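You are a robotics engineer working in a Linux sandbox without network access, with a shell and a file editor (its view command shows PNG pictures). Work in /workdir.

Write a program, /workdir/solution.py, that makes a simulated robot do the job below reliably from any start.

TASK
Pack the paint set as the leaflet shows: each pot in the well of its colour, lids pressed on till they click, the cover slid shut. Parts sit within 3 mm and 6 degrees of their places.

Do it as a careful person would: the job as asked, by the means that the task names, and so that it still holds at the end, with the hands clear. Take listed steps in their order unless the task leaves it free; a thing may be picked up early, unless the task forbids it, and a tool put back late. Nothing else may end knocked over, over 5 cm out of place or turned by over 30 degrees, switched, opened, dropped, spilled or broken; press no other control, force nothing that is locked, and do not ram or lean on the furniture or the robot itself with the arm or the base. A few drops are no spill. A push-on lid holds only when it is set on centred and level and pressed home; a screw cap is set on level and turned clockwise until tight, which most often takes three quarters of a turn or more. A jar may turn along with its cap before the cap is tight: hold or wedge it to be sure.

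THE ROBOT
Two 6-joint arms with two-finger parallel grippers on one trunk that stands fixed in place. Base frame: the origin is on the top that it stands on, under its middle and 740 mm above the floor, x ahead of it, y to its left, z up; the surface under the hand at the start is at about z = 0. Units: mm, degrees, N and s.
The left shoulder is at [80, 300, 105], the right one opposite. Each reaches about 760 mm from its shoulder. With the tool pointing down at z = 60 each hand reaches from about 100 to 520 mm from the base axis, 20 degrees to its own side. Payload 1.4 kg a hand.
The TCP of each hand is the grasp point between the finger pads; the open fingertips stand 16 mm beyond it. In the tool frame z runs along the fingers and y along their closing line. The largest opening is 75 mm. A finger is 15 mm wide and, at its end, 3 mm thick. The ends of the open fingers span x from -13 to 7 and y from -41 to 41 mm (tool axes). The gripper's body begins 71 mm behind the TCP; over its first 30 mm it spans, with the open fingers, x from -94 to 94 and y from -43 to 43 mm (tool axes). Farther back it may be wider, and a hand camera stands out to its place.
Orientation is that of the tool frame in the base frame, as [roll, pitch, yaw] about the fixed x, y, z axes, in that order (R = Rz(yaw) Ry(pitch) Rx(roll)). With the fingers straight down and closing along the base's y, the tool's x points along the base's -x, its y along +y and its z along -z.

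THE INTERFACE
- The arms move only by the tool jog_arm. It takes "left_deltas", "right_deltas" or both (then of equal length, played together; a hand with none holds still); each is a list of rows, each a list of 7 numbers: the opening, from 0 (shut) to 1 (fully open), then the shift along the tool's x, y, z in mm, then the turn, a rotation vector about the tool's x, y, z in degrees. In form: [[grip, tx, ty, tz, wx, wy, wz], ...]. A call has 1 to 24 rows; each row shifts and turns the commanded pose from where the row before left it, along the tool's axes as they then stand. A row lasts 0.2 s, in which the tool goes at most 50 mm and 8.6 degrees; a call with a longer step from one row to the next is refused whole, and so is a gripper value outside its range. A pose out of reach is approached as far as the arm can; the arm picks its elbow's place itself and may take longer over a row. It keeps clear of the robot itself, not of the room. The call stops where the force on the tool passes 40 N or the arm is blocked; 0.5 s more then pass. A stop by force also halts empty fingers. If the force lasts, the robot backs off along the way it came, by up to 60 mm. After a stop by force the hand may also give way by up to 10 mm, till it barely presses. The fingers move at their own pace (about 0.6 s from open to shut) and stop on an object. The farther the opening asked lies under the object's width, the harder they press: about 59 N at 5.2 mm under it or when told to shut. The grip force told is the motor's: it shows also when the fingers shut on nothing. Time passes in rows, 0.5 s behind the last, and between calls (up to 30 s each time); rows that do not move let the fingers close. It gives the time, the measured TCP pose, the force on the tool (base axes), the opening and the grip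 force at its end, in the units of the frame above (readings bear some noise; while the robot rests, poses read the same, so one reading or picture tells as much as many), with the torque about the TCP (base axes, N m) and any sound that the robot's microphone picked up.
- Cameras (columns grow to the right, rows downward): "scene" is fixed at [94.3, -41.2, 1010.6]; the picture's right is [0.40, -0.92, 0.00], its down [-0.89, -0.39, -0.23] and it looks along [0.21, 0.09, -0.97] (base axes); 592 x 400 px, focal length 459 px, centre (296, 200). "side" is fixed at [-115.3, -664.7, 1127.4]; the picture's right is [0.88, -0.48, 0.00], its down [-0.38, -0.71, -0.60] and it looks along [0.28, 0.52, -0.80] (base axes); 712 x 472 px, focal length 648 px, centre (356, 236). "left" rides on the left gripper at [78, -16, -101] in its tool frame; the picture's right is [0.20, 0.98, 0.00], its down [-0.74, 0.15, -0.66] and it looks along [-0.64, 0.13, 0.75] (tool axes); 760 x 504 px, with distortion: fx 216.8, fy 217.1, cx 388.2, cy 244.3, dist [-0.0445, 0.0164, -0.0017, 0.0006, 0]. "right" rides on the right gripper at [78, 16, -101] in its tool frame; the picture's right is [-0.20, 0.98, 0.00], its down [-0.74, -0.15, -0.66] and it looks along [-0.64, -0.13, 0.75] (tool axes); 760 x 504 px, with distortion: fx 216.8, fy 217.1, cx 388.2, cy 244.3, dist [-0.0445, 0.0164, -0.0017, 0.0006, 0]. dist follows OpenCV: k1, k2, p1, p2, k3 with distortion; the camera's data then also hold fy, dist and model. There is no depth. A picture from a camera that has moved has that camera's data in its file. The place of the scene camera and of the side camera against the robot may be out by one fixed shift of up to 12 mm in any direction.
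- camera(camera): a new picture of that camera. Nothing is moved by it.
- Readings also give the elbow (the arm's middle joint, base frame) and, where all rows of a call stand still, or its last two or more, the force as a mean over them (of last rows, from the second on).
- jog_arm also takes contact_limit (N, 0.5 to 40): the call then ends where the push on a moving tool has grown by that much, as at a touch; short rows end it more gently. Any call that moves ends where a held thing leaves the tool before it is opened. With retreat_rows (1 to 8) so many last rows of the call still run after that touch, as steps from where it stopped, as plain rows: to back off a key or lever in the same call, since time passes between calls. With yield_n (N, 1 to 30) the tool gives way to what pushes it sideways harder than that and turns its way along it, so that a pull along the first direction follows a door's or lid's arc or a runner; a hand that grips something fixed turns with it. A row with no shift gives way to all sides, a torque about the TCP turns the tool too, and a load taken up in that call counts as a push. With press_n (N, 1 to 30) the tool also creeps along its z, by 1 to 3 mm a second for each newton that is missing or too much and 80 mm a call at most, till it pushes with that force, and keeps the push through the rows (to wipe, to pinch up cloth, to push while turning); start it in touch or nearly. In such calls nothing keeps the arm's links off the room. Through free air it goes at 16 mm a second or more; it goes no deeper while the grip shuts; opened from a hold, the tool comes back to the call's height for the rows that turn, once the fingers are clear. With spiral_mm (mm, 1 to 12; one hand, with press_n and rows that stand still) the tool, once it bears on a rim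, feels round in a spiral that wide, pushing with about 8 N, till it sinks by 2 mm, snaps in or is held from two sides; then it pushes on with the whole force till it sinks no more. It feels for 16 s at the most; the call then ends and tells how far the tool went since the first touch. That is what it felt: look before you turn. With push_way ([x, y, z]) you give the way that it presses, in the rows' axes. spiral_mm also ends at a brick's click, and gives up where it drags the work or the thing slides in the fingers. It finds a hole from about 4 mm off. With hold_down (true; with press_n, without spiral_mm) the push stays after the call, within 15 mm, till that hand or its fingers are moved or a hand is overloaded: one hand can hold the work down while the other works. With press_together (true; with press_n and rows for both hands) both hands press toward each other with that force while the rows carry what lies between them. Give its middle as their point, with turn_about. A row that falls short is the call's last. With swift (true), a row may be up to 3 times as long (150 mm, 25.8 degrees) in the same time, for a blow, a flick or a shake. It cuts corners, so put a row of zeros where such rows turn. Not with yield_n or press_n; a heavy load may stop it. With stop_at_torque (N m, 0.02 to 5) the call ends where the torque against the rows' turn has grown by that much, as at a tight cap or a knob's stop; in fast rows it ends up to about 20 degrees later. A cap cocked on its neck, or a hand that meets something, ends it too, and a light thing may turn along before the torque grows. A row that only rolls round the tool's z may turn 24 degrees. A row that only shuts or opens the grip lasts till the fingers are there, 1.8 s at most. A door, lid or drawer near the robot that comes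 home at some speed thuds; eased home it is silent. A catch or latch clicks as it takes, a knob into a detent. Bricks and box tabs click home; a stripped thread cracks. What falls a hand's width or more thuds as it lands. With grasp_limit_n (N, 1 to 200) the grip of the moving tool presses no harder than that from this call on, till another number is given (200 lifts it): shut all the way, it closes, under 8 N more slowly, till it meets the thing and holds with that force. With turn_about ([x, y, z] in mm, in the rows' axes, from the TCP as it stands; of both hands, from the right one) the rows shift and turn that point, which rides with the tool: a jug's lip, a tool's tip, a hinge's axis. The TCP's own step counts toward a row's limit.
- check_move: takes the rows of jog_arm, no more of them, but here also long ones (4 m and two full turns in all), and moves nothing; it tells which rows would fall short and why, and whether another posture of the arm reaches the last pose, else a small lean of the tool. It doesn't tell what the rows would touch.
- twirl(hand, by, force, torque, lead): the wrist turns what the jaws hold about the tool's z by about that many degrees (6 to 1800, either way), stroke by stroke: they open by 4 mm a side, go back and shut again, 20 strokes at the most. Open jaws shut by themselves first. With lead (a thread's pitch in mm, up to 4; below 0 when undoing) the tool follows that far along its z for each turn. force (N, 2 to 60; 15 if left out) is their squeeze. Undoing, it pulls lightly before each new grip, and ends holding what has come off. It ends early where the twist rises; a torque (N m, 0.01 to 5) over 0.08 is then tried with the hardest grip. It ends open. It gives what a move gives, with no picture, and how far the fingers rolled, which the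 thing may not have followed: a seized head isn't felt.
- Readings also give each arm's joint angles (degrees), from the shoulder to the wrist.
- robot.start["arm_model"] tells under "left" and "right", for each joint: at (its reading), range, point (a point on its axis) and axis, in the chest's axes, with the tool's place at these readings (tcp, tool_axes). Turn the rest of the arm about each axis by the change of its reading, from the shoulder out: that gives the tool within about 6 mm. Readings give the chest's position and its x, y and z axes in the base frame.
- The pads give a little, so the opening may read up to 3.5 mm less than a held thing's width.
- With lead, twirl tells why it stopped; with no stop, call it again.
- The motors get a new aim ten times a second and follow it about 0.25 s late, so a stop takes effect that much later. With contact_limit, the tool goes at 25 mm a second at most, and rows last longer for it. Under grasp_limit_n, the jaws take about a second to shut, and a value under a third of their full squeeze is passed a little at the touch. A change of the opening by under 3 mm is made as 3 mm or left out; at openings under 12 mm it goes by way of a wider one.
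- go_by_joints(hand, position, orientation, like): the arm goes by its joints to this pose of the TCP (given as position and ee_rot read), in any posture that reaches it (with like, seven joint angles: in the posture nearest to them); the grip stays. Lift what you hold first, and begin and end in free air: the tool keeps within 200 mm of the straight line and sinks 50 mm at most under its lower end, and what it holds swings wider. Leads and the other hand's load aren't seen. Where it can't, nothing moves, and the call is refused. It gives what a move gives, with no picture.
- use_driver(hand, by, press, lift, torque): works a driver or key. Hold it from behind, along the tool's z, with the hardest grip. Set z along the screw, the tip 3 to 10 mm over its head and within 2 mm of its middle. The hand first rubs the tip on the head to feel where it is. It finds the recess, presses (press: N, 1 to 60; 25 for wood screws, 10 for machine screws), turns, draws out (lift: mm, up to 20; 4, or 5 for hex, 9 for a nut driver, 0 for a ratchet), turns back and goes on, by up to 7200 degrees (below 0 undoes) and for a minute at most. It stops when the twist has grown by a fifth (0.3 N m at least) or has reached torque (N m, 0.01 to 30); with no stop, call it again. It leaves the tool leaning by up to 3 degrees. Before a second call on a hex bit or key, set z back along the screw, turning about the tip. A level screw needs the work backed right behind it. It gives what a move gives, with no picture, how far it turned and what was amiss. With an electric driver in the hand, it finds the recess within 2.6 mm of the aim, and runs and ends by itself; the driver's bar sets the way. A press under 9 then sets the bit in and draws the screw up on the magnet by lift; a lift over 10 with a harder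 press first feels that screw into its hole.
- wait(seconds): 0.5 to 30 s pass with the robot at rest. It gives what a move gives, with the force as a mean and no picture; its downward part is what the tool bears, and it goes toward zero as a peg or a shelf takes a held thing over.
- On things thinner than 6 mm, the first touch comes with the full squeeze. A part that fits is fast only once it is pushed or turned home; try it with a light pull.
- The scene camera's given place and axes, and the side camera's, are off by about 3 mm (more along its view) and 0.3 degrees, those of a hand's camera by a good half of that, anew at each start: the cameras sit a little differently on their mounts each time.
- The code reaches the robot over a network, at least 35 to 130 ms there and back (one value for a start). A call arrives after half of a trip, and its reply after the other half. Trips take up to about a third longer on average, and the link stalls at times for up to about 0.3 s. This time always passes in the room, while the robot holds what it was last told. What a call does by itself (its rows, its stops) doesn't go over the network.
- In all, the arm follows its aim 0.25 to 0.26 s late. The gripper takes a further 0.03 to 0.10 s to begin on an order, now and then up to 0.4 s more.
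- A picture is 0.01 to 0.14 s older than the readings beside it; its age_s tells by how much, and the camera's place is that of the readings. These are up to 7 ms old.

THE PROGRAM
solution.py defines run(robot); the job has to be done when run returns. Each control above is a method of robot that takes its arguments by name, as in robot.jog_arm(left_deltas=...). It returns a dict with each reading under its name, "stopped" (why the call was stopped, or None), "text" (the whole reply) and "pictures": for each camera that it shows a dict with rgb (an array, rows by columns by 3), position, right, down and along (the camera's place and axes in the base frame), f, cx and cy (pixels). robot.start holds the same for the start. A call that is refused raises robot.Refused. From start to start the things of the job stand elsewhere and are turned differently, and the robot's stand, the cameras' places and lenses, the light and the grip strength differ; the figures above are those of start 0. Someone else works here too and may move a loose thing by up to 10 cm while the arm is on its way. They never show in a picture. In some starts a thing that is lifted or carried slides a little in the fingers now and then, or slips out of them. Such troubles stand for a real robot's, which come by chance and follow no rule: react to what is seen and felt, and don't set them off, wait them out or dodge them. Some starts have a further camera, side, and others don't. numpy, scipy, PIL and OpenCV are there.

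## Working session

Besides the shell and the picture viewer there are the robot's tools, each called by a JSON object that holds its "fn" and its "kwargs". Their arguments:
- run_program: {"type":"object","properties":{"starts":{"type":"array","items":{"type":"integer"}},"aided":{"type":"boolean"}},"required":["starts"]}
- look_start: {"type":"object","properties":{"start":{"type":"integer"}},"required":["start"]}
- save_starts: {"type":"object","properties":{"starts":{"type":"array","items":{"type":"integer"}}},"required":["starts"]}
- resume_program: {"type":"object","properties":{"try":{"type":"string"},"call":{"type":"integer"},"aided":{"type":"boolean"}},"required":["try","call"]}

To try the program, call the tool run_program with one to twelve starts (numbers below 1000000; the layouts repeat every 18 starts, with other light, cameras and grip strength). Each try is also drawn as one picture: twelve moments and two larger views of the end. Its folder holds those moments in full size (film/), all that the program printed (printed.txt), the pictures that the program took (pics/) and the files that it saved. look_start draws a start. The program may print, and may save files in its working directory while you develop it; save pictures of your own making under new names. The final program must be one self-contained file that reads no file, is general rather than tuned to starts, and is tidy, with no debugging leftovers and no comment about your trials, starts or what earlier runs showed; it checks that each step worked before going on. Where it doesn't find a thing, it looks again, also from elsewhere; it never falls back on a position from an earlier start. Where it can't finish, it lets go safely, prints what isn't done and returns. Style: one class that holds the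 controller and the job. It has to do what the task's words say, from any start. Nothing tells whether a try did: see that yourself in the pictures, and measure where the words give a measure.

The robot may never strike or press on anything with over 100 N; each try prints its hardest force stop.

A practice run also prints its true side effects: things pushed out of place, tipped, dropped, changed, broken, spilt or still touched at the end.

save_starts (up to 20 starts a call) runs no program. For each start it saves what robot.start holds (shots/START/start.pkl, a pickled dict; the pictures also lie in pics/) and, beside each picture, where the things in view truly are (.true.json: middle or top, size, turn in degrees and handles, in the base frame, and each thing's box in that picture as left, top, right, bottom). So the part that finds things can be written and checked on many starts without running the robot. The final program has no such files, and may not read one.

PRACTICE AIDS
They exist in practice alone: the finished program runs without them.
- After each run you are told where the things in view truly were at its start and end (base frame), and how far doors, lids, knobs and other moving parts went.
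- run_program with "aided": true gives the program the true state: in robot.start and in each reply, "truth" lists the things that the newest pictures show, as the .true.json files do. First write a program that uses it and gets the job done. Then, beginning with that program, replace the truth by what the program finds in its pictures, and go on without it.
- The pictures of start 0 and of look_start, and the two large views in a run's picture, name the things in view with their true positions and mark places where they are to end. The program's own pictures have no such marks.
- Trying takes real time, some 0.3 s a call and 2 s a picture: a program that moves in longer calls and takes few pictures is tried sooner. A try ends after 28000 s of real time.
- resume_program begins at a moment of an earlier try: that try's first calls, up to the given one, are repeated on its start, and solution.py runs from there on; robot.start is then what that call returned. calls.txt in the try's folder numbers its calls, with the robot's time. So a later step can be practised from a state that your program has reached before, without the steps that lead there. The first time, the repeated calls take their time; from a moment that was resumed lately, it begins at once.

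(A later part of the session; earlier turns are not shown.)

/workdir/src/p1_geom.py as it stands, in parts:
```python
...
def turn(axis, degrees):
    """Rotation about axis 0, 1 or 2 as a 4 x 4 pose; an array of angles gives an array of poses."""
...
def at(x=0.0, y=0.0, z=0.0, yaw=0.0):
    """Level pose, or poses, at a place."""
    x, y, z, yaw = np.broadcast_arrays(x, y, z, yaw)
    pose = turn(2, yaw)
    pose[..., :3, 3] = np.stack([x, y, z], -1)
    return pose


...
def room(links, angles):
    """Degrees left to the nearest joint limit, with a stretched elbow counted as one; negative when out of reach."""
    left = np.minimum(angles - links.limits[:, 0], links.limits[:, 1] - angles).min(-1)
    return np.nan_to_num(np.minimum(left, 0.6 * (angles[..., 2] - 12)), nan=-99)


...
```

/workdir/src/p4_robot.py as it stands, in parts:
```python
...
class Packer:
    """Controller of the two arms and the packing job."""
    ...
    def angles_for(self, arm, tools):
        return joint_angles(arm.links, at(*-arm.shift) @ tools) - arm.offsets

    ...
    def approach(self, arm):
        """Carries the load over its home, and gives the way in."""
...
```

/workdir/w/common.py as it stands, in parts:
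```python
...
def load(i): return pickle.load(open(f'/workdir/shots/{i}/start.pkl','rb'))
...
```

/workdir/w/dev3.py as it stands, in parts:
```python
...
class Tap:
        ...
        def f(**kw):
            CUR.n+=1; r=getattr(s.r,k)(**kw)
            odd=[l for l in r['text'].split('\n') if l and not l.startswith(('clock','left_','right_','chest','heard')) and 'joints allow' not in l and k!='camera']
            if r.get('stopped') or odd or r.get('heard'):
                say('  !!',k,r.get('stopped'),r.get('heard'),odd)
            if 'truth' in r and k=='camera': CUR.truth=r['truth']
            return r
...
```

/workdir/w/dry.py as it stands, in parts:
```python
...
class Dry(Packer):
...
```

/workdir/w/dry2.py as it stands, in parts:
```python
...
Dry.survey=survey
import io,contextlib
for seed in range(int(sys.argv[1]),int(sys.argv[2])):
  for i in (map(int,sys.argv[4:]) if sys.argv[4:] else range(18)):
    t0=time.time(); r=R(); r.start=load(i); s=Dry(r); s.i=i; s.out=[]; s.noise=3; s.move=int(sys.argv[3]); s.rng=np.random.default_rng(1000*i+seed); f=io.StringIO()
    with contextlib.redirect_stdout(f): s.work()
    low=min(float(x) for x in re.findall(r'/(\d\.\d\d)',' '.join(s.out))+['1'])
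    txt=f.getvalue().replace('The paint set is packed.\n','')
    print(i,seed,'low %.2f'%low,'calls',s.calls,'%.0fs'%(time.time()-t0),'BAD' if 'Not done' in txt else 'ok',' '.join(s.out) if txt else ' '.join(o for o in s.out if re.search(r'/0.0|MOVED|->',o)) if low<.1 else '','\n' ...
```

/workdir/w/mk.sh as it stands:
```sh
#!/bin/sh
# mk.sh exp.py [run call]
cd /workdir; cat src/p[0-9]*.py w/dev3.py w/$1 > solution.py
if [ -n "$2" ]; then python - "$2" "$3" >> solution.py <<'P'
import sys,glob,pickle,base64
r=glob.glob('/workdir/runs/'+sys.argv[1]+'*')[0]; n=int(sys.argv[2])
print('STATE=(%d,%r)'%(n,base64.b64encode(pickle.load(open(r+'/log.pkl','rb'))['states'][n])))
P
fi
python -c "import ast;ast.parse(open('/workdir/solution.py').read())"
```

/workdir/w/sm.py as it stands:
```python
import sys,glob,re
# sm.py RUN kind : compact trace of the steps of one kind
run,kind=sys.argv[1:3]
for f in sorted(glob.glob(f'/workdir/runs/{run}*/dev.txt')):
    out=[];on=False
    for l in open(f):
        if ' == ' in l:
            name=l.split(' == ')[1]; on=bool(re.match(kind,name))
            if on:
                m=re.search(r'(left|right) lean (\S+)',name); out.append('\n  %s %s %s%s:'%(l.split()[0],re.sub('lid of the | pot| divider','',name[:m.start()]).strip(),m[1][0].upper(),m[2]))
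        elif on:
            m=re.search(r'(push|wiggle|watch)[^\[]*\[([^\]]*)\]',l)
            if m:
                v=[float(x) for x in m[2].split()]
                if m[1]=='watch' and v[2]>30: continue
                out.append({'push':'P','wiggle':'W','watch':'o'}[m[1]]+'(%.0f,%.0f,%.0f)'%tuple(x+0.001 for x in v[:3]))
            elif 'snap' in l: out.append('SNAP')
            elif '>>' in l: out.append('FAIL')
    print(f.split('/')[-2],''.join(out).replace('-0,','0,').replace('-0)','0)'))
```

```bash
cd /workdir/w && cat dry1.py | head -40; cat > t2.py <<'E'
import sys,traceback
sys.argv=['x','14','15','2','3']
src=open('dry2.py').read()
src=src.replace("import io,contextlib","""import io,contextlib
_f=Dry.follow
def follow(s,arm,poses,touching=False):
    try: _f(s,arm,poses,touching)
    except RuntimeError:
        sys.stderr.write(''.join(traceback.format_stack()[-6:-1])); a=s.angles_for(arm,np.asarray(poses)); sys.stderr.write(str(a)+str(room(arm.links,a))+str(arm.links.limits)); raise
Dry.follow=follow""")
exec(src)
E
python t2.py
```

```text
import re
src=open('dry.py').read().split("if __name__")[0]; exec(src)
import traceback
_r=Dry.route
def route(s,arm,goal):
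    try: return _r(s,arm,goal)
    except RuntimeError:
        if not getattr(s,'told',0):
            s.told=1; print('ROUTE',arm.name,arm.load and arm.load.name,six_of(s.tool(arm)),six_of(goal),[f.name for f in traceback.extract_stack()[-5:]]); s.bad=(arm,goal)
            start, solids = s.tool(arm), s.obstacles()
            centres, radii = hand_balls(arm.links, s.opening(arm) if arm.load else arm.width)
            if arm.load:
                points = apply(arm.in_hand, arm.load.shape.edges[::6, :3]); centres, radii = np.vstack([centres, points]), np.append(radii, np.full(len(points), 2.0))
            for height, dip, swing in DETOURS[::8]:
                poses = arc(arm.links, start, goal, np.linspace(0, 1, 41), height, dip, swing); angles = s.angles_for(arm, poses)
                margins = [(clearance(apply(poses, centres), solids, 60) - radii).min(1), np.nan_to_num(body_gap(arm.links, angles)), 3 * room(arm.links, angles)]
                print('  ',height,dip,[(round(m[0]),round(m.min()),int(m.argmin()),round(m[-1])) for m in margins])
        raise
Dry.route=route
for seed in range(int(sys.argv[2]),int(sys.argv[3])):
    i=int(sys.argv[1]); r=R(); r.start=load(i); s=Dry(r); s.i=i; s.out=[]; s.noise=3; s.rng=np.random.default_rng(seed); s.work(); print(seed,' '.join(s.out[4:]),flush=True)
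3 14 low 0.45 calls 332 9s ok MOVED lid of the green pot [ 364. -173. -143.] MOVED case [380.  46.  -2.] CALl15 cas:L18c/0.78->(385,50,-59) div:L12/0.96 div:L12/0.96 div:L12/0.91 div:L24/0.85 pot:L18/0.91 CALr15 pot:R30/0.45 pot:L18/0.82 pot:L24/0.80 bru:L6c/0.64 lid:L24/0.86 lid:L30/0.82 lid:L30/0.80 lid:R30/0.57 cov:R18/0.67 
lid of the blue pot: a place is out of the right arm's reach
  File "<string>", line 50, in carry_out
  File "p4", line 839, in carry_out
  File "p4", line 827, in insert
  File "p4", line 671, in release
  File "p4", line 169, in glide
[[ 33.18 -37.07  36.86   2.88  27.14  85.96]
 [ 33.18 -36.82  32.86   6.63  27.14  85.96]
 [ 33.18 -36.23  28.69  10.2   27.14  85.96]
 [ 33.18 -35.43  24.84  13.25  27.14  85.96]
 [ 33.18 -34.7   21.99  15.38  27.14  85.96]
 [ 33.18 -34.4   20.91  16.16  27.14  85.96]][ 8.9   5.14  1.58 -1.48 -3.6  -4.38][[-148.    173.  ]
 [-178.01   27.99]
 [ -11.75  161.25]
 [-164.23   11.77]
 [ -88.     88.  ]
 [-118.    118.  ]]
```

```bash
cd /workdir/w && cat > dry3.py <<'E'
# every part fails once, with a load that has turned in the fingers
import sys
src=open('dry2.py').read()
src=src.replace("import io,contextlib","""import io,contextlib
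def insert(s,arm):
    t=arm.load
    if not getattr(t,'failed',0):
        t.failed=1; s.approach(arm); a=s.rng.uniform(-35,35)*(1 if t.kind in('pot','lid') else .4); arm.in_hand=at(z=10)@turn(1,a)@at(z=-10)@arm.in_hand; s.out.append('turn%d'%a); raise RuntimeError('x')
    Packer.insert(s,arm)
Dry.insert=insert; Dry.in_grooves=lambda s,arm: getattr(arm.load,'failed',0)>1
_sc=Dry.slide_cover
def slide(s,arm,way): arm.load.failed=2; return _sc(s,arm,way)
Dry.slide_cover=slide
""").replace("txt=f.getvalue()","txt=re.sub(r'.*: x\\n','',f.getvalue())")
exec(src)
E
(timeout 560 python dry3.py 0 1 0 0 1 2 3 4 5 6 7 8 > bg/a.txt 2>&1 & timeout 560 python dry3.py 0 1 0 9 10 11 12 13 14 15 16 17 > bg/b.txt 2>&1; wait); cat bg/a.txt bg/b.txt | cut -c1-900
```

```text
0 0 low 0.49 calls 580 19s ok  
1 0 low 0.48 calls 537 17s ok  
2 0 low 0.42 calls 576 28s ok  
3 0 low 0.44 calls 574 21s ok  
4 0 low 0.22 calls 592 24s ok  
5 0 low 0.23 calls 617 34s ok  
6 0 low 0.34 calls 525 17s ok  
7 0 low 0.57 calls 528 16s ok  
8 0 low 0.22 calls 577 20s ok  
9 0 low 0.58 calls 576 19s ok  
10 0 low 0.57 calls 566 24s ok  
11 0 low 0.58 calls 571 21s ok  
12 0 low 0.55 calls 575 20s ok  
13 0 low 0.42 calls 620 18s ok  
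14 0 low 0.07 calls 545 23s ok pot:R-8/0.34->(165,-365,-59) lid:R-16/0.07 
15 0 low 0.47 calls 590 19s ok  
16 0 low 0.53 calls 576 19s ok  
17 0 low 0.18 calls 545 25s ok  
```

```bash
cd /workdir && sh w/mk.sh none.py
```

```text
(no output)
```

{"fn": "run_program", "kwargs": {"starts": [109,110,111,112,113,114,115,116,117,118,119,124]}}

```text
start 109: the program ran to its end; ended at 533 s after 321 calls; force stops 0; side effects: none; picture: runs/038_start109/film.png
truly, at the start (base frame, mm): paint case middle [405.0, -131.0, 26.0], turned -76.0 degrees; long divider middle [300.0, 112.0, 14.0], turned 0.0 degrees; short divider middle [300.0, 77.0, 14.0], turned 0.0 degrees; short divider middle [300.0, 42.0, 14.0], turned 0.0 degrees; short divider middle [300.0, 7.0, 14.0], turned 0.0 degrees; paint pot middle [198.0, -289.0, 16.0], turned -5.0 degrees; paint pot middle [472.0, -283.0, 16.0], turned 24.0 degrees; paint pot middle [471.0, -453.0, 16.0], turned 55.0 degrees; paint pot middle [119.0, -156.0, 16.0], turned 31.0 degrees; chunky brush middle [260.0, -144.0, 6.0], turned 112.0 degrees; sliding cover middle [182.0, -515.0, 10.0], turned -66.0 degrees; pot lid middle [278.0, -290.0, 6.0], turned -139.0 degrees; pot lid middle [145.0, -223.0, 6.0], turned 53.0 degrees; pot lid middle [515.0, -372.0, 6.0], turned 60.0 degrees; pot lid middle [363.0, -367.0, 6.0], turned 88.0 degrees; roof plate middle [325.0, 305.0, 15.0], turned -90.0 degrees
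truly, at the end (base frame, mm): paint case middle [404.0, -131.0, 26.0], turned -76.0 degrees; long divider middle [388.0, -135.0, 21.0], turned 104.0 degrees; short divider middle [394.0, -89.0, 21.0], turned 14.0 degrees; short divider middle [404.0, -131.0, 21.0], turned 14.0 degrees; short divider middle [414.0, -172.0, 21.0], turned 14.0 degrees; paint pot middle [408.0, -63.0, 20.0], turned -51.0 degrees; paint pot middle [418.0, -105.0, 20.0], turned 130.0 degrees; paint pot middle [439.0, -189.0, 20.0], turned -60.0 degrees; chunky brush middle [368.0, -140.0, 29.0], turned -76.0 degrees; sliding cover middle [405.0, -132.0, 54.0], turned -76.0 degrees; pot lid middle [418.0, -105.0, 35.0], turned -3.0 degrees; pot lid middle [408.0, -63.0, 35.0], turned -24.0 degrees; pot lid middle [428.0, -147.0, 35.0], turned -168.0 degrees; large raindrop piece middle [247.0, -705.0, 141.0], turned -105.0 degrees; cap bead middle [187.0, 460.0, 9.0], turned -90.0 degrees; cap bead middle [187.0, 410.0, 9.0], turned -90.0 degrees
321 The paint set is packed.
321 real 870

start 110: the program ran to its end; ended at 844 s after 465 calls; force stops 0; side effects: none; picture: runs/038_start110/film.png
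truly, at the start (base frame, mm): paint case middle [321.0, -56.0, 26.0], turned 92.0 degrees; long divider middle [300.0, 212.0, 14.0], turned 0.0 degrees; short divider middle [300.0, 177.0, 14.0], turned 0.0 degrees; short divider middle [300.0, 142.0, 14.0], turned 0.0 degrees; short divider middle [300.0, 107.0, 14.0], turned 0.0 degrees; paint pot middle [207.0, -370.0, 16.0], turned -120.0 degrees; paint pot middle [481.0, -31.0, 16.0], turned 176.0 degrees; paint pot middle [472.0, -117.0, 16.0], turned -125.0 degrees; paint pot middle [300.0, -259.0, 16.0], turned 61.0 degrees; chunky brush middle [171.0, -170.0, 6.0], turned -44.0 degrees; sliding cover middle [385.0, -420.0, 10.0], turned 124.0 degrees; pot lid middle [433.0, 80.0, 6.0], turned -133.0 degrees; pot lid middle [98.0, -26.0, 6.0], turned -99.0 degrees; pot lid middle [438.0, -261.0, 6.0], turned -15.0 degrees; pot lid middle [439.0, -178.0, 6.0], turned -164.0 degrees; roof plate middle [325.0, 405.0, 15.0], turned -90.0 degrees
truly, at the end (base frame, mm): paint case middle [339.0, -48.0, 26.0], turned 166.0 degrees; long divider middle [343.0, -32.0, 21.0], turned -14.0 degrees; short divider middle [381.0, -58.0, 21.0], turned -104.0 degrees; short divider middle [340.0, -48.0, 21.0], turned -104.0 degrees; short divider middle [297.0, -37.0, 21.0], turned -104.0 degrees; paint pot middle [397.0, -83.0, 20.0], turned -74.0 degrees; paint pot middle [356.0, -72.0, 20.0], turned 97.0 degrees; paint pot middle [313.0, -62.0, 20.0], turned -167.0 degrees; paint pot middle [271.0, -51.0, 20.0], turned 33.0 degrees; chunky brush middle [352.0, -12.0, 29.0], turned 166.0 degrees; sliding cover middle [338.0, -47.0, 54.0], turned 166.0 degrees; pot lid middle [397.0, -83.0, 35.0], turned 154.0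 degrees; pot lid middle [356.0, -72.0, 35.0], turned 66.0 degrees; pot lid middle [271.0, -51.0, 35.0], turned -30.0 degrees; pot lid middle [313.0, -62.0, 35.0], turned 167.0 degrees; large raindrop piece middle [247.0, -605.0, 141.0], turned -105.0 degrees
365 lid of the yellow pot: the lid of the yellow pot does not go into its place
465 The paint set is packed.
465 real 1120

start 111: the program ran to its end; ended at 667 s after 396 calls; force stops 0; side effects: none; picture: runs/038_start111/film.png
truly, at the start (base frame, mm): paint case middle [353.0, 33.0, 26.0], turned -12.0 degrees; long divider middle [300.0, 312.0, 14.0], turned 0.0 degrees; short divider middle [300.0, 277.0, 14.0], turned 0.0 degrees; short divider middle [300.0, 242.0, 14.0], turned 0.0 degrees; short divider middle [300.0, 207.0, 14.0], turned 0.0 degrees; paint pot middle [205.0, -143.0, 16.0], turned -36.0 degrees; paint pot middle [550.0, -218.0, 16.0], turned 151.0 degrees; paint pot middle [202.0, -70.0, 16.0], turned 116.0 degrees; paint pot middle [93.0, -64.0, 16.0], turned -150.0 degrees; chunky brush middle [147.0, 190.0, 6.0], turned -109.0 degrees; sliding cover middle [271.0, -346.0, 10.0], turned -3.0 degrees; pot lid middle [244.0, -198.0, 6.0], turned 82.0 degrees; pot lid middle [397.0, -121.0, 6.0], turned 144.0 degrees; pot lid middle [327.0, -139.0, 6.0], turned -156.0 degrees; pot lid middle [420.0, -197.0, 6.0], turned 144.0 degrees; umbrella piece middle [363.0, -506.0, 141.0], turned -70.0 degrees
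truly, at the end (base frame, mm): paint case middle [364.0, 25.0, 26.0], turned -59.0 degrees; long divider middle [351.0, 16.0, 21.0], turned -59.0 degrees; short divider middle [342.0, 62.0, 21.0], turned 31.0 degrees; short divider middle [364.0, 25.0, 21.0], turned 31.0 degrees; short divider middle [386.0, -12.0, 21.0], turned 31.0 degrees; paint pot middle [349.0, 90.0, 20.0], turned -18.0 degrees; paint pot middle [371.0, 54.0, 20.0], turned -122.0 degrees; paint pot middle [393.0, 17.0, 20.0], turned 128.0 degrees; paint pot middle [414.0, -20.0, 20.0], turned -71.0 degrees; chunky brush middle [333.0, 4.0, 29.0], turned -59.0 degrees; sliding cover middle [366.0, 24.0, 54.0], turned 121.0 degrees; pot lid middle [393.0, 17.0, 35.0], turned -158.0 degrees; pot lid middle [414.0, -20.0, 35.0], turned -140.0 degrees; pot lid middle [349.0, 90.0, 35.0], turned -157.0 degrees; pot lid middle [371.0, 54.0, 35.0], turned -126.0 degrees; large raindrop piece middle [247.0, -505.0, 141.0], turned -105.0 degrees
396 The paint set is packed.
396 real 960

start 112: the program ran to its end; ended at 742 s after 432 calls; force stops 0; side effects: none; picture: runs/038_start112/film.png
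truly, at the start (base frame, mm): paint case middle [391.0, 25.0, 26.0], turned -154.0 degrees; long divider middle [300.0, 312.0, 14.0], turned 0.0 degrees; short divider middle [300.0, 277.0, 14.0], turned 0.0 degrees; short divider middle [300.0, 242.0, 14.0], turned 0.0 degrees; short divider middle [300.0, 207.0, 14.0], turned 0.0 degrees; paint pot middle [430.0, -252.0, 16.0], turned -174.0 degrees; paint pot middle [54.0, -138.0, 16.0], turned -14.0 degrees; paint pot middle [122.0, -63.0, 16.0], turned 40.0 degrees; paint pot middle [453.0, -126.0, 16.0], turned -20.0 degrees; chunky brush middle [91.0, 177.0, 6.0], turned -168.0 degrees; sliding cover middle [306.0, -292.0, 10.0], turned 93.0 degrees; pot lid middle [70.0, 130.0, 6.0], turned 4.0 degrees; pot lid middle [379.0, -154.0, 6.0], turned 122.0 degrees; pot lid middle [214.0, -128.0, 6.0], turned -140.0 degrees; pot lid middle [212.0, -65.0, 6.0], turned -75.0 degrees; umbrella piece middle [363.0, -506.0, 141.0], turned -70.0 degrees
truly, at the end (base frame, mm): paint case middle [391.0, 26.0, 26.0], turned -154.0 degrees; long divider middle [384.0, 40.0, 21.0], turned 26.0 degrees; short divider middle [430.0, 45.0, 21.0], turned -64.0 degrees; short divider middle [391.0, 26.0, 21.0], turned -64.0 degrees; short divider middle [353.0, 7.0, 21.0], turned -63.0 degrees; paint pot middle [458.0, 36.0, 20.0], turned -157.0 degrees; paint pot middle [420.0, 17.0, 20.0], turned -48.0 degrees; paint pot middle [382.0, -1.0, 20.0], turned -8.0 degrees; chunky brush middle [376.0, 59.0, 29.0], turned -154.0 degrees; sliding cover middle [390.0, 25.0, 54.0], turned -154.0 degrees; pot lid middle [343.0, -20.0, 35.0], turned 0.0 degrees; pot lid middle [382.0, -1.0, 35.0], turned 118.0 degrees; pot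 lid middle [420.0, 17.0, 35.0], turned -39.0 degrees; pot lid middle [458.0, 36.0, 35.0], turned 44.0 degrees; umbrella knob middle [205.0, 480.0, 18.0], turned -90.0 degrees; umbrella piece middle [254.0, -591.0, 141.0], turned -81.0 degrees
286 lid of the red pot: the lid of the red pot does not go into its place
432 The paint set is packed.
432 real 1078

start 113: the program ran to its end; ended at 719 s after 432 calls; force stops 0; side effects: none; picture: runs/038_start113/film.png
truly, at the start (base frame, mm): paint case middle [392.0, -42.0, 26.0], turned 7.0 degrees; long divider middle [300.0, 212.0, 14.0], turned 0.0 degrees; short divider middle [300.0, 177.0, 14.0], turned 0.0 degrees; short divider middle [300.0, 142.0, 14.0], turned 0.0 degrees; short divider middle [300.0, 107.0, 14.0], turned 0.0 degrees; paint pot middle [230.0, -191.0, 16.0], turned 133.0 degrees; paint pot middle [411.0, -167.0, 16.0], turned 44.0 degrees; paint pot middle [307.0, -171.0, 16.0], turned -164.0 degrees; paint pot middle [303.0, -263.0, 16.0], turned 172.0 degrees; chunky brush middle [126.0, -43.0, 6.0], turned -123.0 degrees; sliding cover middle [310.0, -429.0, 10.0], turned -7.0 degrees; pot lid middle [240.0, -1.0, 6.0], turned -15.0 degrees; pot lid middle [403.0, 80.0, 6.0], turned -8.0 degrees; pot lid middle [182.0, -257.0, 6.0], turned 34.0 degrees; pot lid middle [464.0, -284.0, 6.0], turned -27.0 degrees; roof plate middle [325.0, 405.0, 15.0], turned -90.0 degrees
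truly, at the end (base frame, mm): paint case middle [386.0, -20.0, 26.0], turned -90.0 degrees; long divider middle [370.0, -20.0, 21.0], turned -90.0 degrees; short divider middle [386.0, 22.0, 21.0], turned 0.0 degrees; short divider middle [386.0, -21.0, 21.0], turned 0.0 degrees; short divider middle [386.0, -63.0, 21.0], turned 0.0 degrees; paint pot middle [406.0, 43.0, 20.0], turned 152.0 degrees; paint pot middle [407.0, 2.0, 20.0], turned 115.0 degrees; paint pot middle [407.0, -41.0, 20.0], turned -109.0 degrees; paint pot middle [407.0, -84.0, 20.0], turned -117.0 degrees; chunky brush middle [349.0, -20.0, 29.0], turned -90.0 degrees; sliding cover middle [386.0, -22.0, 54.0], turned 90.0 degrees; pot lid middle [406.0, 43.0, 35.0], turned -60.0 degrees; pot lid middle [407.0, -84.0, 35.0], turned 36.0 degrees; pot lid middle [407.0, 2.0, 35.0], turned 123.0 degrees; pot lid middle [407.0, -41.0, 35.0], turned 62.0 degrees; large raindrop piece middle [247.0, -605.0, 141.0], turned -105.0 degrees
432 The paint set is packed.
432 real 1065

start 114: the program ran to its end; ended at 564 s after 339 calls; force stops 0; side effects: none; picture: runs/038_start114/film.png
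truly, at the start (base frame, mm): paint case middle [288.0, -302.0, 26.0], turned -91.0 degrees; long divider middle [300.0, -38.0, 14.0], turned 0.0 degrees; short divider middle [300.0, -73.0, 14.0], turned 0.0 degrees; short divider middle [300.0, -108.0, 14.0], turned 0.0 degrees; short divider middle [300.0, -143.0, 14.0], turned 0.0 degrees; paint pot middle [479.0, -265.0, 16.0], turned -109.0 degrees; paint pot middle [147.0, -170.0, 16.0], turned -117.0 degrees; paint pot middle [404.0, -336.0, 16.0], turned 164.0 degrees; paint pot middle [473.0, -417.0, 16.0], turned 148.0 degrees; chunky brush middle [245.0, -469.0, 6.0], turned -3.0 degrees; sliding cover middle [265.0, -677.0, 10.0], turned -13.0 degrees; pot lid middle [131.0, -420.0, 6.0], turned -77.0 degrees; pot lid middle [415.0, -223.0, 6.0], turned 128.0 degrees; pot lid middle [558.0, -533.0, 6.0], turned 134.0 degrees; pot lid middle [311.0, -541.0, 6.0], turned 79.0 degrees; night light base middle [300.0, 335.0, 9.0], turned -90.0 degrees
truly, at the end (base frame, mm): paint case middle [288.0, -301.0, 26.0], turned -91.0 degrees; long divider middle [271.0, -300.0, 21.0], turned 89.0 degrees; short divider middle [288.0, -258.0, 21.0], turned -1.0 degrees; short divider middle [287.0, -300.0, 21.0], turned -1.0 degrees; short divider middle [287.0, -343.0, 21.0], turned -1.0 degrees; paint pot middle [309.0, -236.0, 20.0], turned -20.0 degrees; paint pot middle [308.0, -280.0, 20.0], turned -45.0 degrees; paint pot middle [308.0, -323.0, 20.0], turned 74.0 degrees; paint pot middle [307.0, -365.0, 20.0], turned 74.0 degrees; chunky brush middle [250.0, -299.0, 29.0], turned -91.0 degrees; sliding cover middle [287.0, -302.0, 54.0], turned 89.0 degrees; pot lid middle [307.0, -365.0, 35.0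], turned -168.0 degrees; pot lid middle [309.0, -236.0, 35.0], turned -158.0 degrees; pot lid middle [308.0, -323.0, 35.0], turned 28.0 degrees; pot lid middle [308.0, -280.0, 35.0], turned -146.0 degrees; large raindrop piece middle [247.0, -855.0, 141.0], turned -105.0 degrees
339 The paint set is packed.
339 real 871

start 115: the program ran to its end; ended at 471 s after 323 calls; force stops 0; side effects: none; picture: runs/038_start115/film.png
truly, at the start (base frame, mm): paint case middle [296.0, -389.0, 26.0], turned -88.0 degrees; long divider middle [300.0, -88.0, 14.0], turned 0.0 degrees; short divider middle [300.0, -123.0, 14.0], turned 0.0 degrees; short divider middle [300.0, -158.0, 14.0], turned 0.0 degrees; short divider middle [300.0, -193.0, 14.0], turned 0.0 degrees; paint pot middle [415.0, -632.0, 16.0], turned 151.0 degrees; paint pot middle [470.0, -435.0, 16.0], turned 89.0 degrees; paint pot middle [193.0, -473.0, 16.0], turned 17.0 degrees; paint pot middle [296.0, -558.0, 16.0], turned 103.0 degrees; chunky brush middle [411.0, -374.0, 6.0], turned 92.0 degrees; sliding cover middle [231.0, -741.0, 10.0], turned 9.0 degrees; pot lid middle [476.0, -271.0, 6.0], turned 14.0 degrees; pot lid middle [78.0, -573.0, 6.0], turned -56.0 degrees; pot lid middle [479.0, -369.0, 6.0], turned 88.0 degrees; pot lid middle [433.0, -522.0, 6.0], turned 130.0 degrees; night light base middle [300.0, 285.0, 9.0], turned -90.0 degrees
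truly, at the end (base frame, mm): paint case middle [296.0, -389.0, 26.0], turned -88.0 degrees; long divider middle [279.0, -390.0, 21.0], turned -88.0 degrees; short divider middle [293.0, -346.0, 21.0], turned 2.0 degrees; short divider middle [295.0, -389.0, 21.0], turned 3.0 degrees; short divider middle [297.0, -432.0, 21.0], turned 2.0 degrees; paint pot middle [313.0, -323.0, 20.0], turned 110.0 degrees; paint pot middle [315.0, -366.0, 20.0], turned 20.0 degrees; paint pot middle [316.0, -409.0, 20.0], turned 23.0 degrees; paint pot middle [318.0, -452.0, 20.0], turned 64.0 degrees; chunky brush middle [258.0, -389.0, 29.0], turned -87.0 degrees; sliding cover middle [296.0, -391.0, 54.0], turned 92.0 degrees; pot lid middle [313.0, -323.0, 35.0], turned -73.0 degrees; pot lid middle [318.0, -452.0, 35.0], turned -53.0 degrees; pot lid middle [316.0, -409.0, 35.0], turned 16.0 degrees; pot lid middle [315.0, -366.0, 35.0], turned 73.0 degrees
323 The paint set is packed.
323 real 780

start 116: the program ran to its end; ended at 602 s after 380 calls; force stops 0; side effects: none; picture: runs/038_start116/film.png
truly, at the start (base frame, mm): paint case middle [286.0, -56.0, 26.0], turned -101.0 degrees; long divider middle [300.0, 212.0, 14.0], turned 0.0 degrees; short divider middle [300.0, 177.0, 14.0], turned 0.0 degrees; short divider middle [300.0, 142.0, 14.0], turned 0.0 degrees; short divider middle [300.0, 107.0, 14.0], turned 0.0 degrees; paint pot middle [102.0, -99.0, 16.0], turned -176.0 degrees; paint pot middle [412.0, -121.0, 16.0], turned 178.0 degrees; paint pot middle [417.0, 4.0, 16.0], turned -148.0 degrees; paint pot middle [195.0, -209.0, 16.0], turned 85.0 degrees; chunky brush middle [468.0, -132.0, 6.0], turned 95.0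 degrees; sliding cover middle [428.0, -420.0, 10.0], turned -74.0 degrees; pot lid middle [374.0, -207.0, 6.0], turned 65.0 degrees; pot lid middle [114.0, -205.0, 6.0], turned 104.0 degrees; pot lid middle [291.0, -296.0, 6.0], turned 172.0 degrees; pot lid middle [365.0, -267.0, 6.0], turned -111.0 degrees; roof plate middle [325.0, 405.0, 15.0], turned -90.0 degrees
truly, at the end (base frame, mm): paint case middle [286.0, -54.0, 26.0], turned -101.0 degrees; long divider middle [270.0, -51.0, 21.0], turned -101.0 degrees; short divider middle [293.0, -11.0, 21.0], turned -11.0 degrees; short divider middle [285.0, -54.0, 21.0], turned -11.0 degrees; short divider middle [277.0, -96.0, 21.0], turned -11.0 degrees; paint pot middle [318.0, 6.0, 20.0], turned 170.0 degrees; paint pot middle [310.0, -36.0, 20.0], turned -133.0 degrees; paint pot middle [302.0, -78.0, 20.0], turned -116.0 degrees; paint pot middle [294.0, -120.0, 20.0], turned 158.0 degrees; chunky brush middle [249.0, -46.0, 29.0], turned -101.0 degrees; sliding cover middle [285.0, -55.0, 54.0], turned -101.0 degrees; pot lid middle [294.0, -120.0, 35.0], turned 130.0 degrees; pot lid middle [302.0, -78.0, 35.0], turned 33.0 degrees; pot lid middle [318.0, 6.0, 35.0], turned -109.0 degrees; pot lid middle [310.0, -36.0, 35.0], turned -32.0 degrees; large raindrop piece middle [247.0, -605.0, 141.0], turned -105.0 degrees
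223 brush: the brush cannot be brought over its place
380 The paint set is packed.
380 real 978

start 117: the program ran to its end; ended at 627 s after 385 calls; force stops 0; side effects: none; picture: runs/038_start117/film.png
truly, at the start (base frame, mm): paint case middle [293.0, -87.0, 26.0], turned -91.0 degrees; long divider middle [300.0, 212.0, 14.0], turned 0.0 degrees; short divider middle [300.0, 177.0, 14.0], turned 0.0 degrees; short divider middle [300.0, 142.0, 14.0], turned 0.0 degrees; short divider middle [300.0, 107.0, 14.0], turned 0.0 degrees; paint pot middle [111.0, -25.0, 16.0], turned 14.0 degrees; paint pot middle [324.0, -258.0, 16.0], turned 109.0 degrees; paint pot middle [397.0, -219.0, 16.0], turned -114.0 degrees; paint pot middle [153.0, 44.0, 16.0], turned 166.0 degrees; chunky brush middle [449.0, 78.0, 6.0], turned -76.0 degrees; sliding cover middle [243.0, -443.0, 10.0], turned -177.0 degrees; pot lid middle [409.0, -120.0, 6.0], turned -149.0 degrees; pot lid middle [58.0, -153.0, 6.0], turned 119.0 degrees; pot lid middle [455.0, -291.0, 6.0], turned -112.0 degrees; pot lid middle [134.0, -124.0, 6.0], turned -34.0 degrees; roof plate middle [325.0, 405.0, 15.0], turned -90.0 degrees
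truly, at the end (base frame, mm): paint case middle [291.0, -84.0, 26.0], turned -90.0 degrees; long divider middle [275.0, -84.0, 21.0], turned -90.0 degrees; short divider middle [291.0, -41.0, 21.0], turned 0.0 degrees; short divider middle [291.0, -84.0, 21.0], turned 0.0 degrees; short divider middle [291.0, -127.0, 21.0], turned 0.0 degrees; paint pot middle [312.0, -20.0, 20.0], turned 1.0 degrees; paint pot middle [312.0, -62.0, 20.0], turned -178.0 degrees; paint pot middle [311.0, -106.0, 20.0], turned -44.0 degrees; paint pot middle [311.0, -149.0, 20.0], turned 177.0 degrees; chunky brush middle [254.0, -83.0, 29.0], turned -90.0 degrees; sliding cover middle [291.0, -85.0, 54.0], turned -90.0 degrees; pot lid middle [311.0, -106.0, 35.0], turned -90.0 degrees; pot lid middle [312.0, -62.0, 35.0], turned 137.0 degrees; pot lid middle [311.0, -149.0, 35.0], turned -24.0 degrees; pot lid middle [312.0, -20.0, 35.0], turned -33.0 degrees; large raindrop piece middle [247.0, -605.0, 141.0], turned -105.0 degrees
385 The paint set is packed.
385 real 995

start 118: the program ran to its end; ended at 600 s after 361 calls; force stops 0; side effects: none; picture: runs/038_start118/film.png
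truly, at the start (base frame, mm): paint case middle [365.0, -35.0, 26.0], turned -104.0 degrees; long divider middle [300.0, 212.0, 14.0], turned 0.0 degrees; short divider middle [300.0, 177.0, 14.0], turned 0.0 degrees; short divider middle [300.0, 142.0, 14.0], turned 0.0 degrees; short divider middle [300.0, 107.0, 14.0], turned 0.0 degrees; paint pot middle [413.0, -212.0, 16.0], turned -71.0 degrees; paint pot middle [244.0, -96.0, 16.0], turned 160.0 degrees; paint pot middle [136.0, 68.0, 16.0], turned -16.0 degrees; paint pot middle [268.0, -207.0, 16.0], turned 83.0 degrees; chunky brush middle [130.0, -40.0, 8.0], turned -175.0 degrees; sliding cover middle [328.0, -345.0, 10.0], turned -85.0 degrees; pot lid middle [172.0, -267.0, 6.0], turned -105.0 degrees; pot lid middle [7.0, -112.0, 6.0], turned 44.0 degrees; pot lid middle [382.0, -484.0, 6.0], turned 65.0 degrees; pot lid middle [209.0, -194.0, 6.0], turned 177.0 degrees; roof plate middle [325.0, 405.0, 15.0], turned -90.0 degrees
truly, at the end (base frame, mm): paint case middle [364.0, -33.0, 26.0], turned -103.0 degrees; long divider middle [348.0, -29.0, 21.0], turned -103.0 degrees; short divider middle [373.0, 9.0, 21.0], turned -13.0 degrees; short divider middle [364.0, -33.0, 21.0], turned -13.0 degrees; short divider middle [354.0, -74.0, 21.0], turned -13.0 degrees; paint pot middle [399.0, 26.0, 20.0], turned -7.0 degrees; paint pot middle [389.0, -16.0, 20.0], turned -138.0 degrees; paint pot middle [378.0, -58.0, 20.0], turned -16.0 degrees; paint pot middle [369.0, -100.0, 20.0], turned 131.0 degrees; chunky brush middle [328.0, -23.0, 29.0], turned -103.0 degrees; sliding cover middle [364.0, -34.0, 54.0], turned -103.0 degrees; pot lid middle [369.0, -100.0, 35.0], turned 16.0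 degrees; pot lid middle [378.0, -58.0, 35.0], turned 46.0 degrees; pot lid middle [389.0, -16.0, 35.0], turned 142.0 degrees; pot lid middle [399.0, 26.0, 35.0], turned -121.0 degrees; large raindrop piece middle [247.0, -605.0, 141.0], turned -105.0 degrees
361 The paint set is packed.
361 real 959

start 119: the program ran to its end; ended at 1425 s after 520 calls; force stops 0; side effects: none; picture: runs/038_start119/film.png
truly, at the start (base frame, mm): paint case middle [308.0, -130.0, 26.0], turned -92.0 degrees; long divider middle [300.0, 112.0, 14.0], turned 0.0 degrees; short divider middle [300.0, 77.0, 14.0], turned 0.0 degrees; short divider middle [300.0, 42.0, 14.0], turned 0.0 degrees; short divider middle [300.0, 7.0, 14.0], turned 0.0 degrees; paint pot middle [199.0, -341.0, 16.0], turned -161.0 degrees; paint pot middle [429.0, -27.0, 16.0], turned 36.0 degrees; paint pot middle [418.0, -216.0, 16.0], turned 72.0 degrees; paint pot middle [310.0, -464.0, 16.0], turned 125.0 degrees; chunky brush middle [314.0, -285.0, 6.0], turned 29.0 degrees; sliding cover middle [152.0, -463.0, 10.0], turned -3.0 degrees; pot lid middle [442.0, -140.0, 6.0], turned 16.0 degrees; pot lid middle [130.0, -189.0, 6.0], turned 134.0 degrees; pot lid middle [123.0, -2.0, 6.0], turned -55.0 degrees; pot lid middle [428.0, -440.0, 6.0], turned 42.0 degrees; roof plate middle [325.0, 305.0, 15.0], turned -90.0 degrees
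truly, at the end (base frame, mm): paint case middle [306.0, -128.0, 26.0], turned -92.0 degrees; long divider middle [290.0, -128.0, 21.0], turned -92.0 degrees; short divider middle [307.0, -85.0, 21.0], turned -2.0 degrees; short divider middle [306.0, -128.0, 21.0], turned -2.0 degrees; short divider middle [304.0, -171.0, 21.0], turned -2.0 degrees; paint pot middle [328.0, -64.0, 20.0], turned -12.0 degrees; paint pot middle [327.0, -107.0, 20.0], turned 94.0 degrees; paint pot middle [325.0, -151.0, 20.0], turned 145.0 degrees; paint pot middle [337.0, -371.0, 15.0], turned 112.0 degrees; chunky brush middle [314.0, -285.0, 6.0], turned 29.0 degrees; sliding cover middle [152.0, -463.0, 10.0], turned -3.0 degrees; pot lid middle [442.0, -140.0, 6.0], turned 16.0 degrees; pot lid middle [130.0, -189.0, 6.0], turned 134.0 degrees; pot lid middle [123.0, -2.0, 6.0], turned -55.0 degrees; pot lid middle [428.0, -440.0, 6.0], turned 42.0 degrees; large raindrop piece middle [247.0, -705.0, 141.0], turned -105.0 degrees
262 blue pot: the right arm stopped short (stopped in row 12 (right hand): the held thing left the tool; the commanded pose is now the measured one)
313 blue pot: the blue pot is not where it was
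389 blue pot: the blue pot is not where it was
440 blue pot: the blue pot is not where it was
516 blue pot: the blue pot is not where it was
520 Not done: blue pot, brush, lid of the red pot, lid of the yellow pot, lid of the green pot, lid of the blue pot, cover
520 real 1596

start 124: the program ran to its end; ended at 536 s after 342 calls; force stops 0; side effects: none; picture: runs/038_start124/film.png
truly, at the start (base frame, mm): paint case middle [299.0, -30.0, 26.0], turned -88.0 degrees; long divider middle [300.0, 212.0, 14.0], turned 0.0 degrees; short divider middle [300.0, 177.0, 14.0], turned 0.0 degrees; short divider middle [300.0, 142.0, 14.0], turned 0.0 degrees; short divider middle [300.0, 107.0, 14.0], turned 0.0 degrees; paint pot middle [110.0, 86.0, 16.0], turned 178.0 degrees; paint pot middle [492.0, -379.0, 16.0], turned -12.0 degrees; paint pot middle [480.0, -66.0, 16.0], turned -7.0 degrees; paint pot middle [184.0, -347.0, 16.0], turned 26.0 degrees; chunky brush middle [449.0, 95.0, 6.0], turned -61.0 degrees; sliding cover middle [310.0, -410.0, 10.0], turned -93.0 degrees; pot lid middle [239.0, -240.0, 6.0], turned -92.0 degrees; pot lid middle [295.0, -200.0, 6.0], turned 139.0 degrees; pot lid middle [427.0, -195.0, 6.0], turned 44.0 degrees; pot lid middle [363.0, -266.0, 6.0], turned -12.0 degrees; roof plate middle [325.0, 405.0, 15.0], turned -90.0 degrees
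truly, at the end (base frame, mm): paint case middle [298.0, -29.0, 26.0], turned -88.0 degrees; long divider middle [282.0, -29.0, 21.0], turned -88.0 degrees; short divider middle [296.0, 14.0, 21.0], turned 2.0 degrees; short divider middle [298.0, -29.0, 21.0], turned 2.0 degrees; short divider middle [299.0, -72.0, 21.0], turned 2.0 degrees; paint pot middle [316.0, 36.0, 20.0], turned 165.0 degrees; paint pot middle [317.0, -6.0, 20.0], turned 94.0 degrees; paint pot middle [319.0, -50.0, 20.0], turned 53.0 degrees; paint pot middle [320.0, -93.0, 20.0], turned 175.0 degrees; chunky brush middle [261.0, -31.0, 29.0], turned -88.0 degrees; sliding cover middle [298.0, -30.0, 54.0], turned -88.0 degrees; pot lid middle [316.0, 36.0, 35.0], turned -1.0 degrees; pot lid middle [320.0, -93.0, 35.0], turned -144.0 degrees; pot lid middle [319.0, -50.0, 35.0], turned 121.0 degrees; pot lid middle [317.0, -6.0, 35.0], turned 80.0 degrees; large raindrop piece middle [247.0, -605.0, 141.0], turned -105.0 degrees
342 The paint set is packed.
342 real 855
```

```bash
cd /workdir && awk '/# mark blue pot/{f=1} f{print}' runs/038_start119/dev.txt | cut -c1-220 | head -70; python w/sm.py 038_start110 lid;  python w/sm.py 038_start112 lid; awk '/# mark brush/{f=1} f{print} /# mark lid/{if(f)exit}' runs/038_start116/dev.txt | cut -c1-220
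```

```text
253 # mark blue pot
253 == blue pot right lean 12 hold 0 val 0.96 from [ 309 -468    0    0] goal None case [ 302 -128   -1  -92]
255   spot blue pot OK 84 0.95 [-3.4 -1.1 -1.6 -1.   0.4 -0. ] z -1.6
257   spot blue pot OK 84 0.96 [-0.1  2.6  1.2  0.  -0.1 -0. ] z -0.4
261   load 58 0.95 [ 0.5 -0.2  2.9 -0.3 -0.4 -0. ] k0 [ 0. 14. 15.] w 28.8
262   !! jog_arm stopped in row 12 (right hand): the held thing left the tool; the commanded pose is now the measured one None ['stopped in row 12 (right hand): the held thing left the tool; the commanded pose is now the
262 >> blue pot: the right arm stopped short (stopped in row 12 (right hand): the held thing left the tool; the commanded pose is now the measured one)
268   locate case 1 0.7 [ 303 -130    0  -92]
268   locate cover 1 0.85 None
270   locate cover 3 0.85 None
273   locate cover 4 0.85 None
275   locate cover 6 0.85 None
278   locate cover 7 0.85 None
280   locate cover 9 0.85 None
285   locate cover 10 0.85 None
287   locate cover 12 0.85 None
292   locate cover 13 0.85 None
294   locate cover 15 0.85 None
299   locate cover 16 0.85 None
301   locate cover 18 0.85 None
305   locate cover 19 0.85 None
307   locate cover 21 0.85 [ 146 -468    0   -3]
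307   locate blue pot 21 0.72 [ 336 -374    0    0]
307   locate brush 21 0.86 [ 314 -287    0   29]
307   locate lid of the red pot 21 0.89 [120  -5   0   0]
307   locate lid of the yellow pot 21 0.89 [ 128 -194    0    0]
307   locate lid of the green pot 21 0.89 [ 442 -144    0    0]
307   locate lid of the blue pot 21 0.89 [ 428 -446    0    0]
310 == blue pot right lean 24 hold 0 val 0.78 from [ 336 -374    0    0] goal None case [ 303 -130    0  -92]
313   spot blue pot FAIL 84 0.42 [-7.1  6.5 -0.4 -1.3  0.   0. ] z -0.4
313   spot blue pot FAIL 84 0.4 [-0.4  3.7 -0.3 -1.1  0.3 -0. ] z -0.3
313   spot blue pot FAIL 84 0.4 [-3.5  4.5  2.1 -0.3 -0.3  0. ] z 2.1
313 >> blue pot: the blue pot is not where it was
319   locate case 1 0.7 [ 303 -130    0  -92]
319   locate cover 1 0.85 None
321   locate cover 3 0.85 None
324   locate cover 4 0.85 None
326   locate cover 6 0.85 None
329   locate cover 7 0.85 None
331   locate cover 9 0.85 None
336   locate cover 10 0.85 None
338   locate cover 12 0.85 None
343   locate cover 13 0.85 None
345   locate cover 15 0.85 None
350   locate cover 16 0.85 None
352   locate cover 18 0.85 None
356   locate cover 19 0.85 None
358   locate cover 21 0.85 None
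365   locate cover 22 0.85 None
367   locate cover 24 0.85 None
373   locate cover 25 0.85 None
375   locate cover 27 0.85 None
380   locate cover 28 0.85 None
382   locate cover 30 0.85 None
382   locate cover 30 0.62 [ 142 -465    0   -4]
382   locate blue pot 30 0.62 [ 338 -372    0    0]
382   locate brush 30 0.62 [ 313 -287    0   30]
382   locate lid of the red pot 30 0.62 [120  -5   0   0]
382   locate lid of the yellow pot 30 0.62 [ 128 -194    0    0]
382   locate lid of the green pot 30 0.62 [ 442 -144    0    0]
382   locate lid of the blue pot 30 0.62 [ 428 -446    0    0]
386 == blue pot right lean 6 hold 0 val 0.55 from [ 338 -372    0    0] goal None case [ 303 -130    0  -92]
389   spot blue pot FAIL 83 0.42 [-3.1  3.  -0.1 -1.  -1.9 -0. ] z -0.1
389   spot blue pot FAIL 82 0.43 [ 5.1  2.3  0.1 -1.3 -1.5  0. ] z 0.1
389   spot blue pot FAIL 82 0.41 [ 5.1  2.2  0.2 -1.6 -1.5 -0. ] z 0.2
389 >> blue pot: the blue pot is not where it was
395   locate case 1 0.7 [ 303 -130    0  -92]
395   locate cover 1 0.85 None
397   locate cover 3 0.85 None
400   locate cover 4 0.85 None
038_start110 
  311 red R24:o(-1,-1,20)P(-5,0,5)P(2,0,1)P(0,0,-1)P(0,0,-1)P(-1,-1,-2)SNAPP(-2,-2,-4)
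  332 yellow R30:o(4,0,20)P(5,0,7)P(2,0,5)P(1,0,4)P(1,0,3)P(-1,-1,0)P(-5,-2,-4)P(-6,-4,-9)P(-6,-3,-9)P(1,0,23)o(5,0,21)P(3,-1,3)P(-5,-1,8)P(-1,1,22)o(4,0,19)P(2,0,2)P(0,0,4)P(1,0,22)FAIL
  373 yellow R12:o(-3,0,17)P(-4,1,5)P(1,0,1)P(1,0,0)P(1,-1,-1)P(1,-1,-2)SNAPP(0,-1,-3)
  394 green R12:o(4,1,21)P(3,1,5)P(-1,1,3)P(-1,0,1)P(-1,0,1)SNAPP(0,0,-1)
  414 blue R6:o(4,2,20)o(3,-2,15)P(4,0,5)P(-1,0,3)P(-1,0,1)P(-1,0,1)SNAPP(-1,0,-1)
038_start112 
  261 red L30:o(5,0,22)P(4,0,9)P(0,0,13)P(1,0,21)o(8,0,22)P(5,1,11)P(-5,-1,9)P(0,0,23)o(5,0,20)P(5,0,10)P(-1,0,15)P(1,1,21)FAIL
  294 red L18:o(-5,1,15)P(-4,0,5)P(1,0,0)P(0,1,-2)P(-1,1,-3)P(-2,1,-4)SNAPP(-3,1,-6)
  315 yellow L18:o(-1,3,15)o(-4,1,16)P(-3,0,4)P(1,0,-1)P(0,0,-2)P(-2,0,-3)P(-2,2,-4)SNAPP(-2,2,-6)
  338 green R18:o(-4,-1,17)P(-3,0,5)P(1,-1,1)P(0,0,0)P(0,0,-1)P(0,0,-1)SNAPP(-1,0,-3)
  364 blue R18:o(-4,-1,19)P(-3,0,5)P(1,-1,1)P(1,0,0)P(0,-1,0)P(0,-1,-1)SNAPP(-1,-1,-2)
214 # mark brush
214 == brush right lean 0 hold 1 val 0.28 from [ 468 -135    0   94] goal None case [ 284  -55    0 -101]
217   spot brush OK 104 0.78 [ 3.   2.4 -4.4 -0.   0.1  0.2] z -4.4
219   spot brush OK 104 0.89 [ 2.7  0.8  0.6 -0.   0.4  0.5] z -3.8
223   load 64 0.84 [-12.    0.1 -18.5   0.   35.1  -0.1] SLIDk3 [ 0. 49. 85.] w 10.6
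223 >> brush: the brush cannot be brought over its place
231 == brush right lean 0 hold 3 val 0.37 from [ 444 -155    0   90] goal None case [ 284  -55    0 -101]
233   spot brush OK 101 0.87 [ 6.  -0.4 -1.5  0.   0.3  0. ] z -1.5
235   spot brush OK 102 0.91 [ 0.7 -0.3 -0.1  0.  -0.1 -0. ] z -1.6
239   load 35 0.93 [-0.8  0.1  1.1  0.   0.1 -0.1] k0 [ 0. -4. -3.] w 11.2
242   watch [ 1.  -1.6 42.3 -0.2 -0.3 -0.2] case 786 0.82 2.0 | load 31 0.86 [ 0.1 -0.3  0.2 -0.  -0.1  0.4] k0 [0. 5. 5.] w 11.0 trim [0.7 0.8 1.5]
244   watch [ 1.  -0.6 13.3 -0.1 -0.2 -0.5] case 708 0.8 0.3 | load 32 0.91 [ 0.2  0.2  0.4  0.   0.  -0.4] k0 [0. 0. 0.] w 11.0 trim [1.2 0.9 1.7]
245   push [ 1.2 -0.   0.2 -0.1 -0.3 -0.1] F [0.9, 2.2, 4.7]
246   watch [ 0.8 -0.2 -0.  -0.1 -0.2 -0.3] case 663 0.81 0.4 | load 34 0.94 [ 0.1  0.4  0.2  0.   0.1 -0.5] k0 [ 0. -2. -2.] w 11.2 trim [1.2 0.9 1.7]
249 # mark lid of the red pot
```

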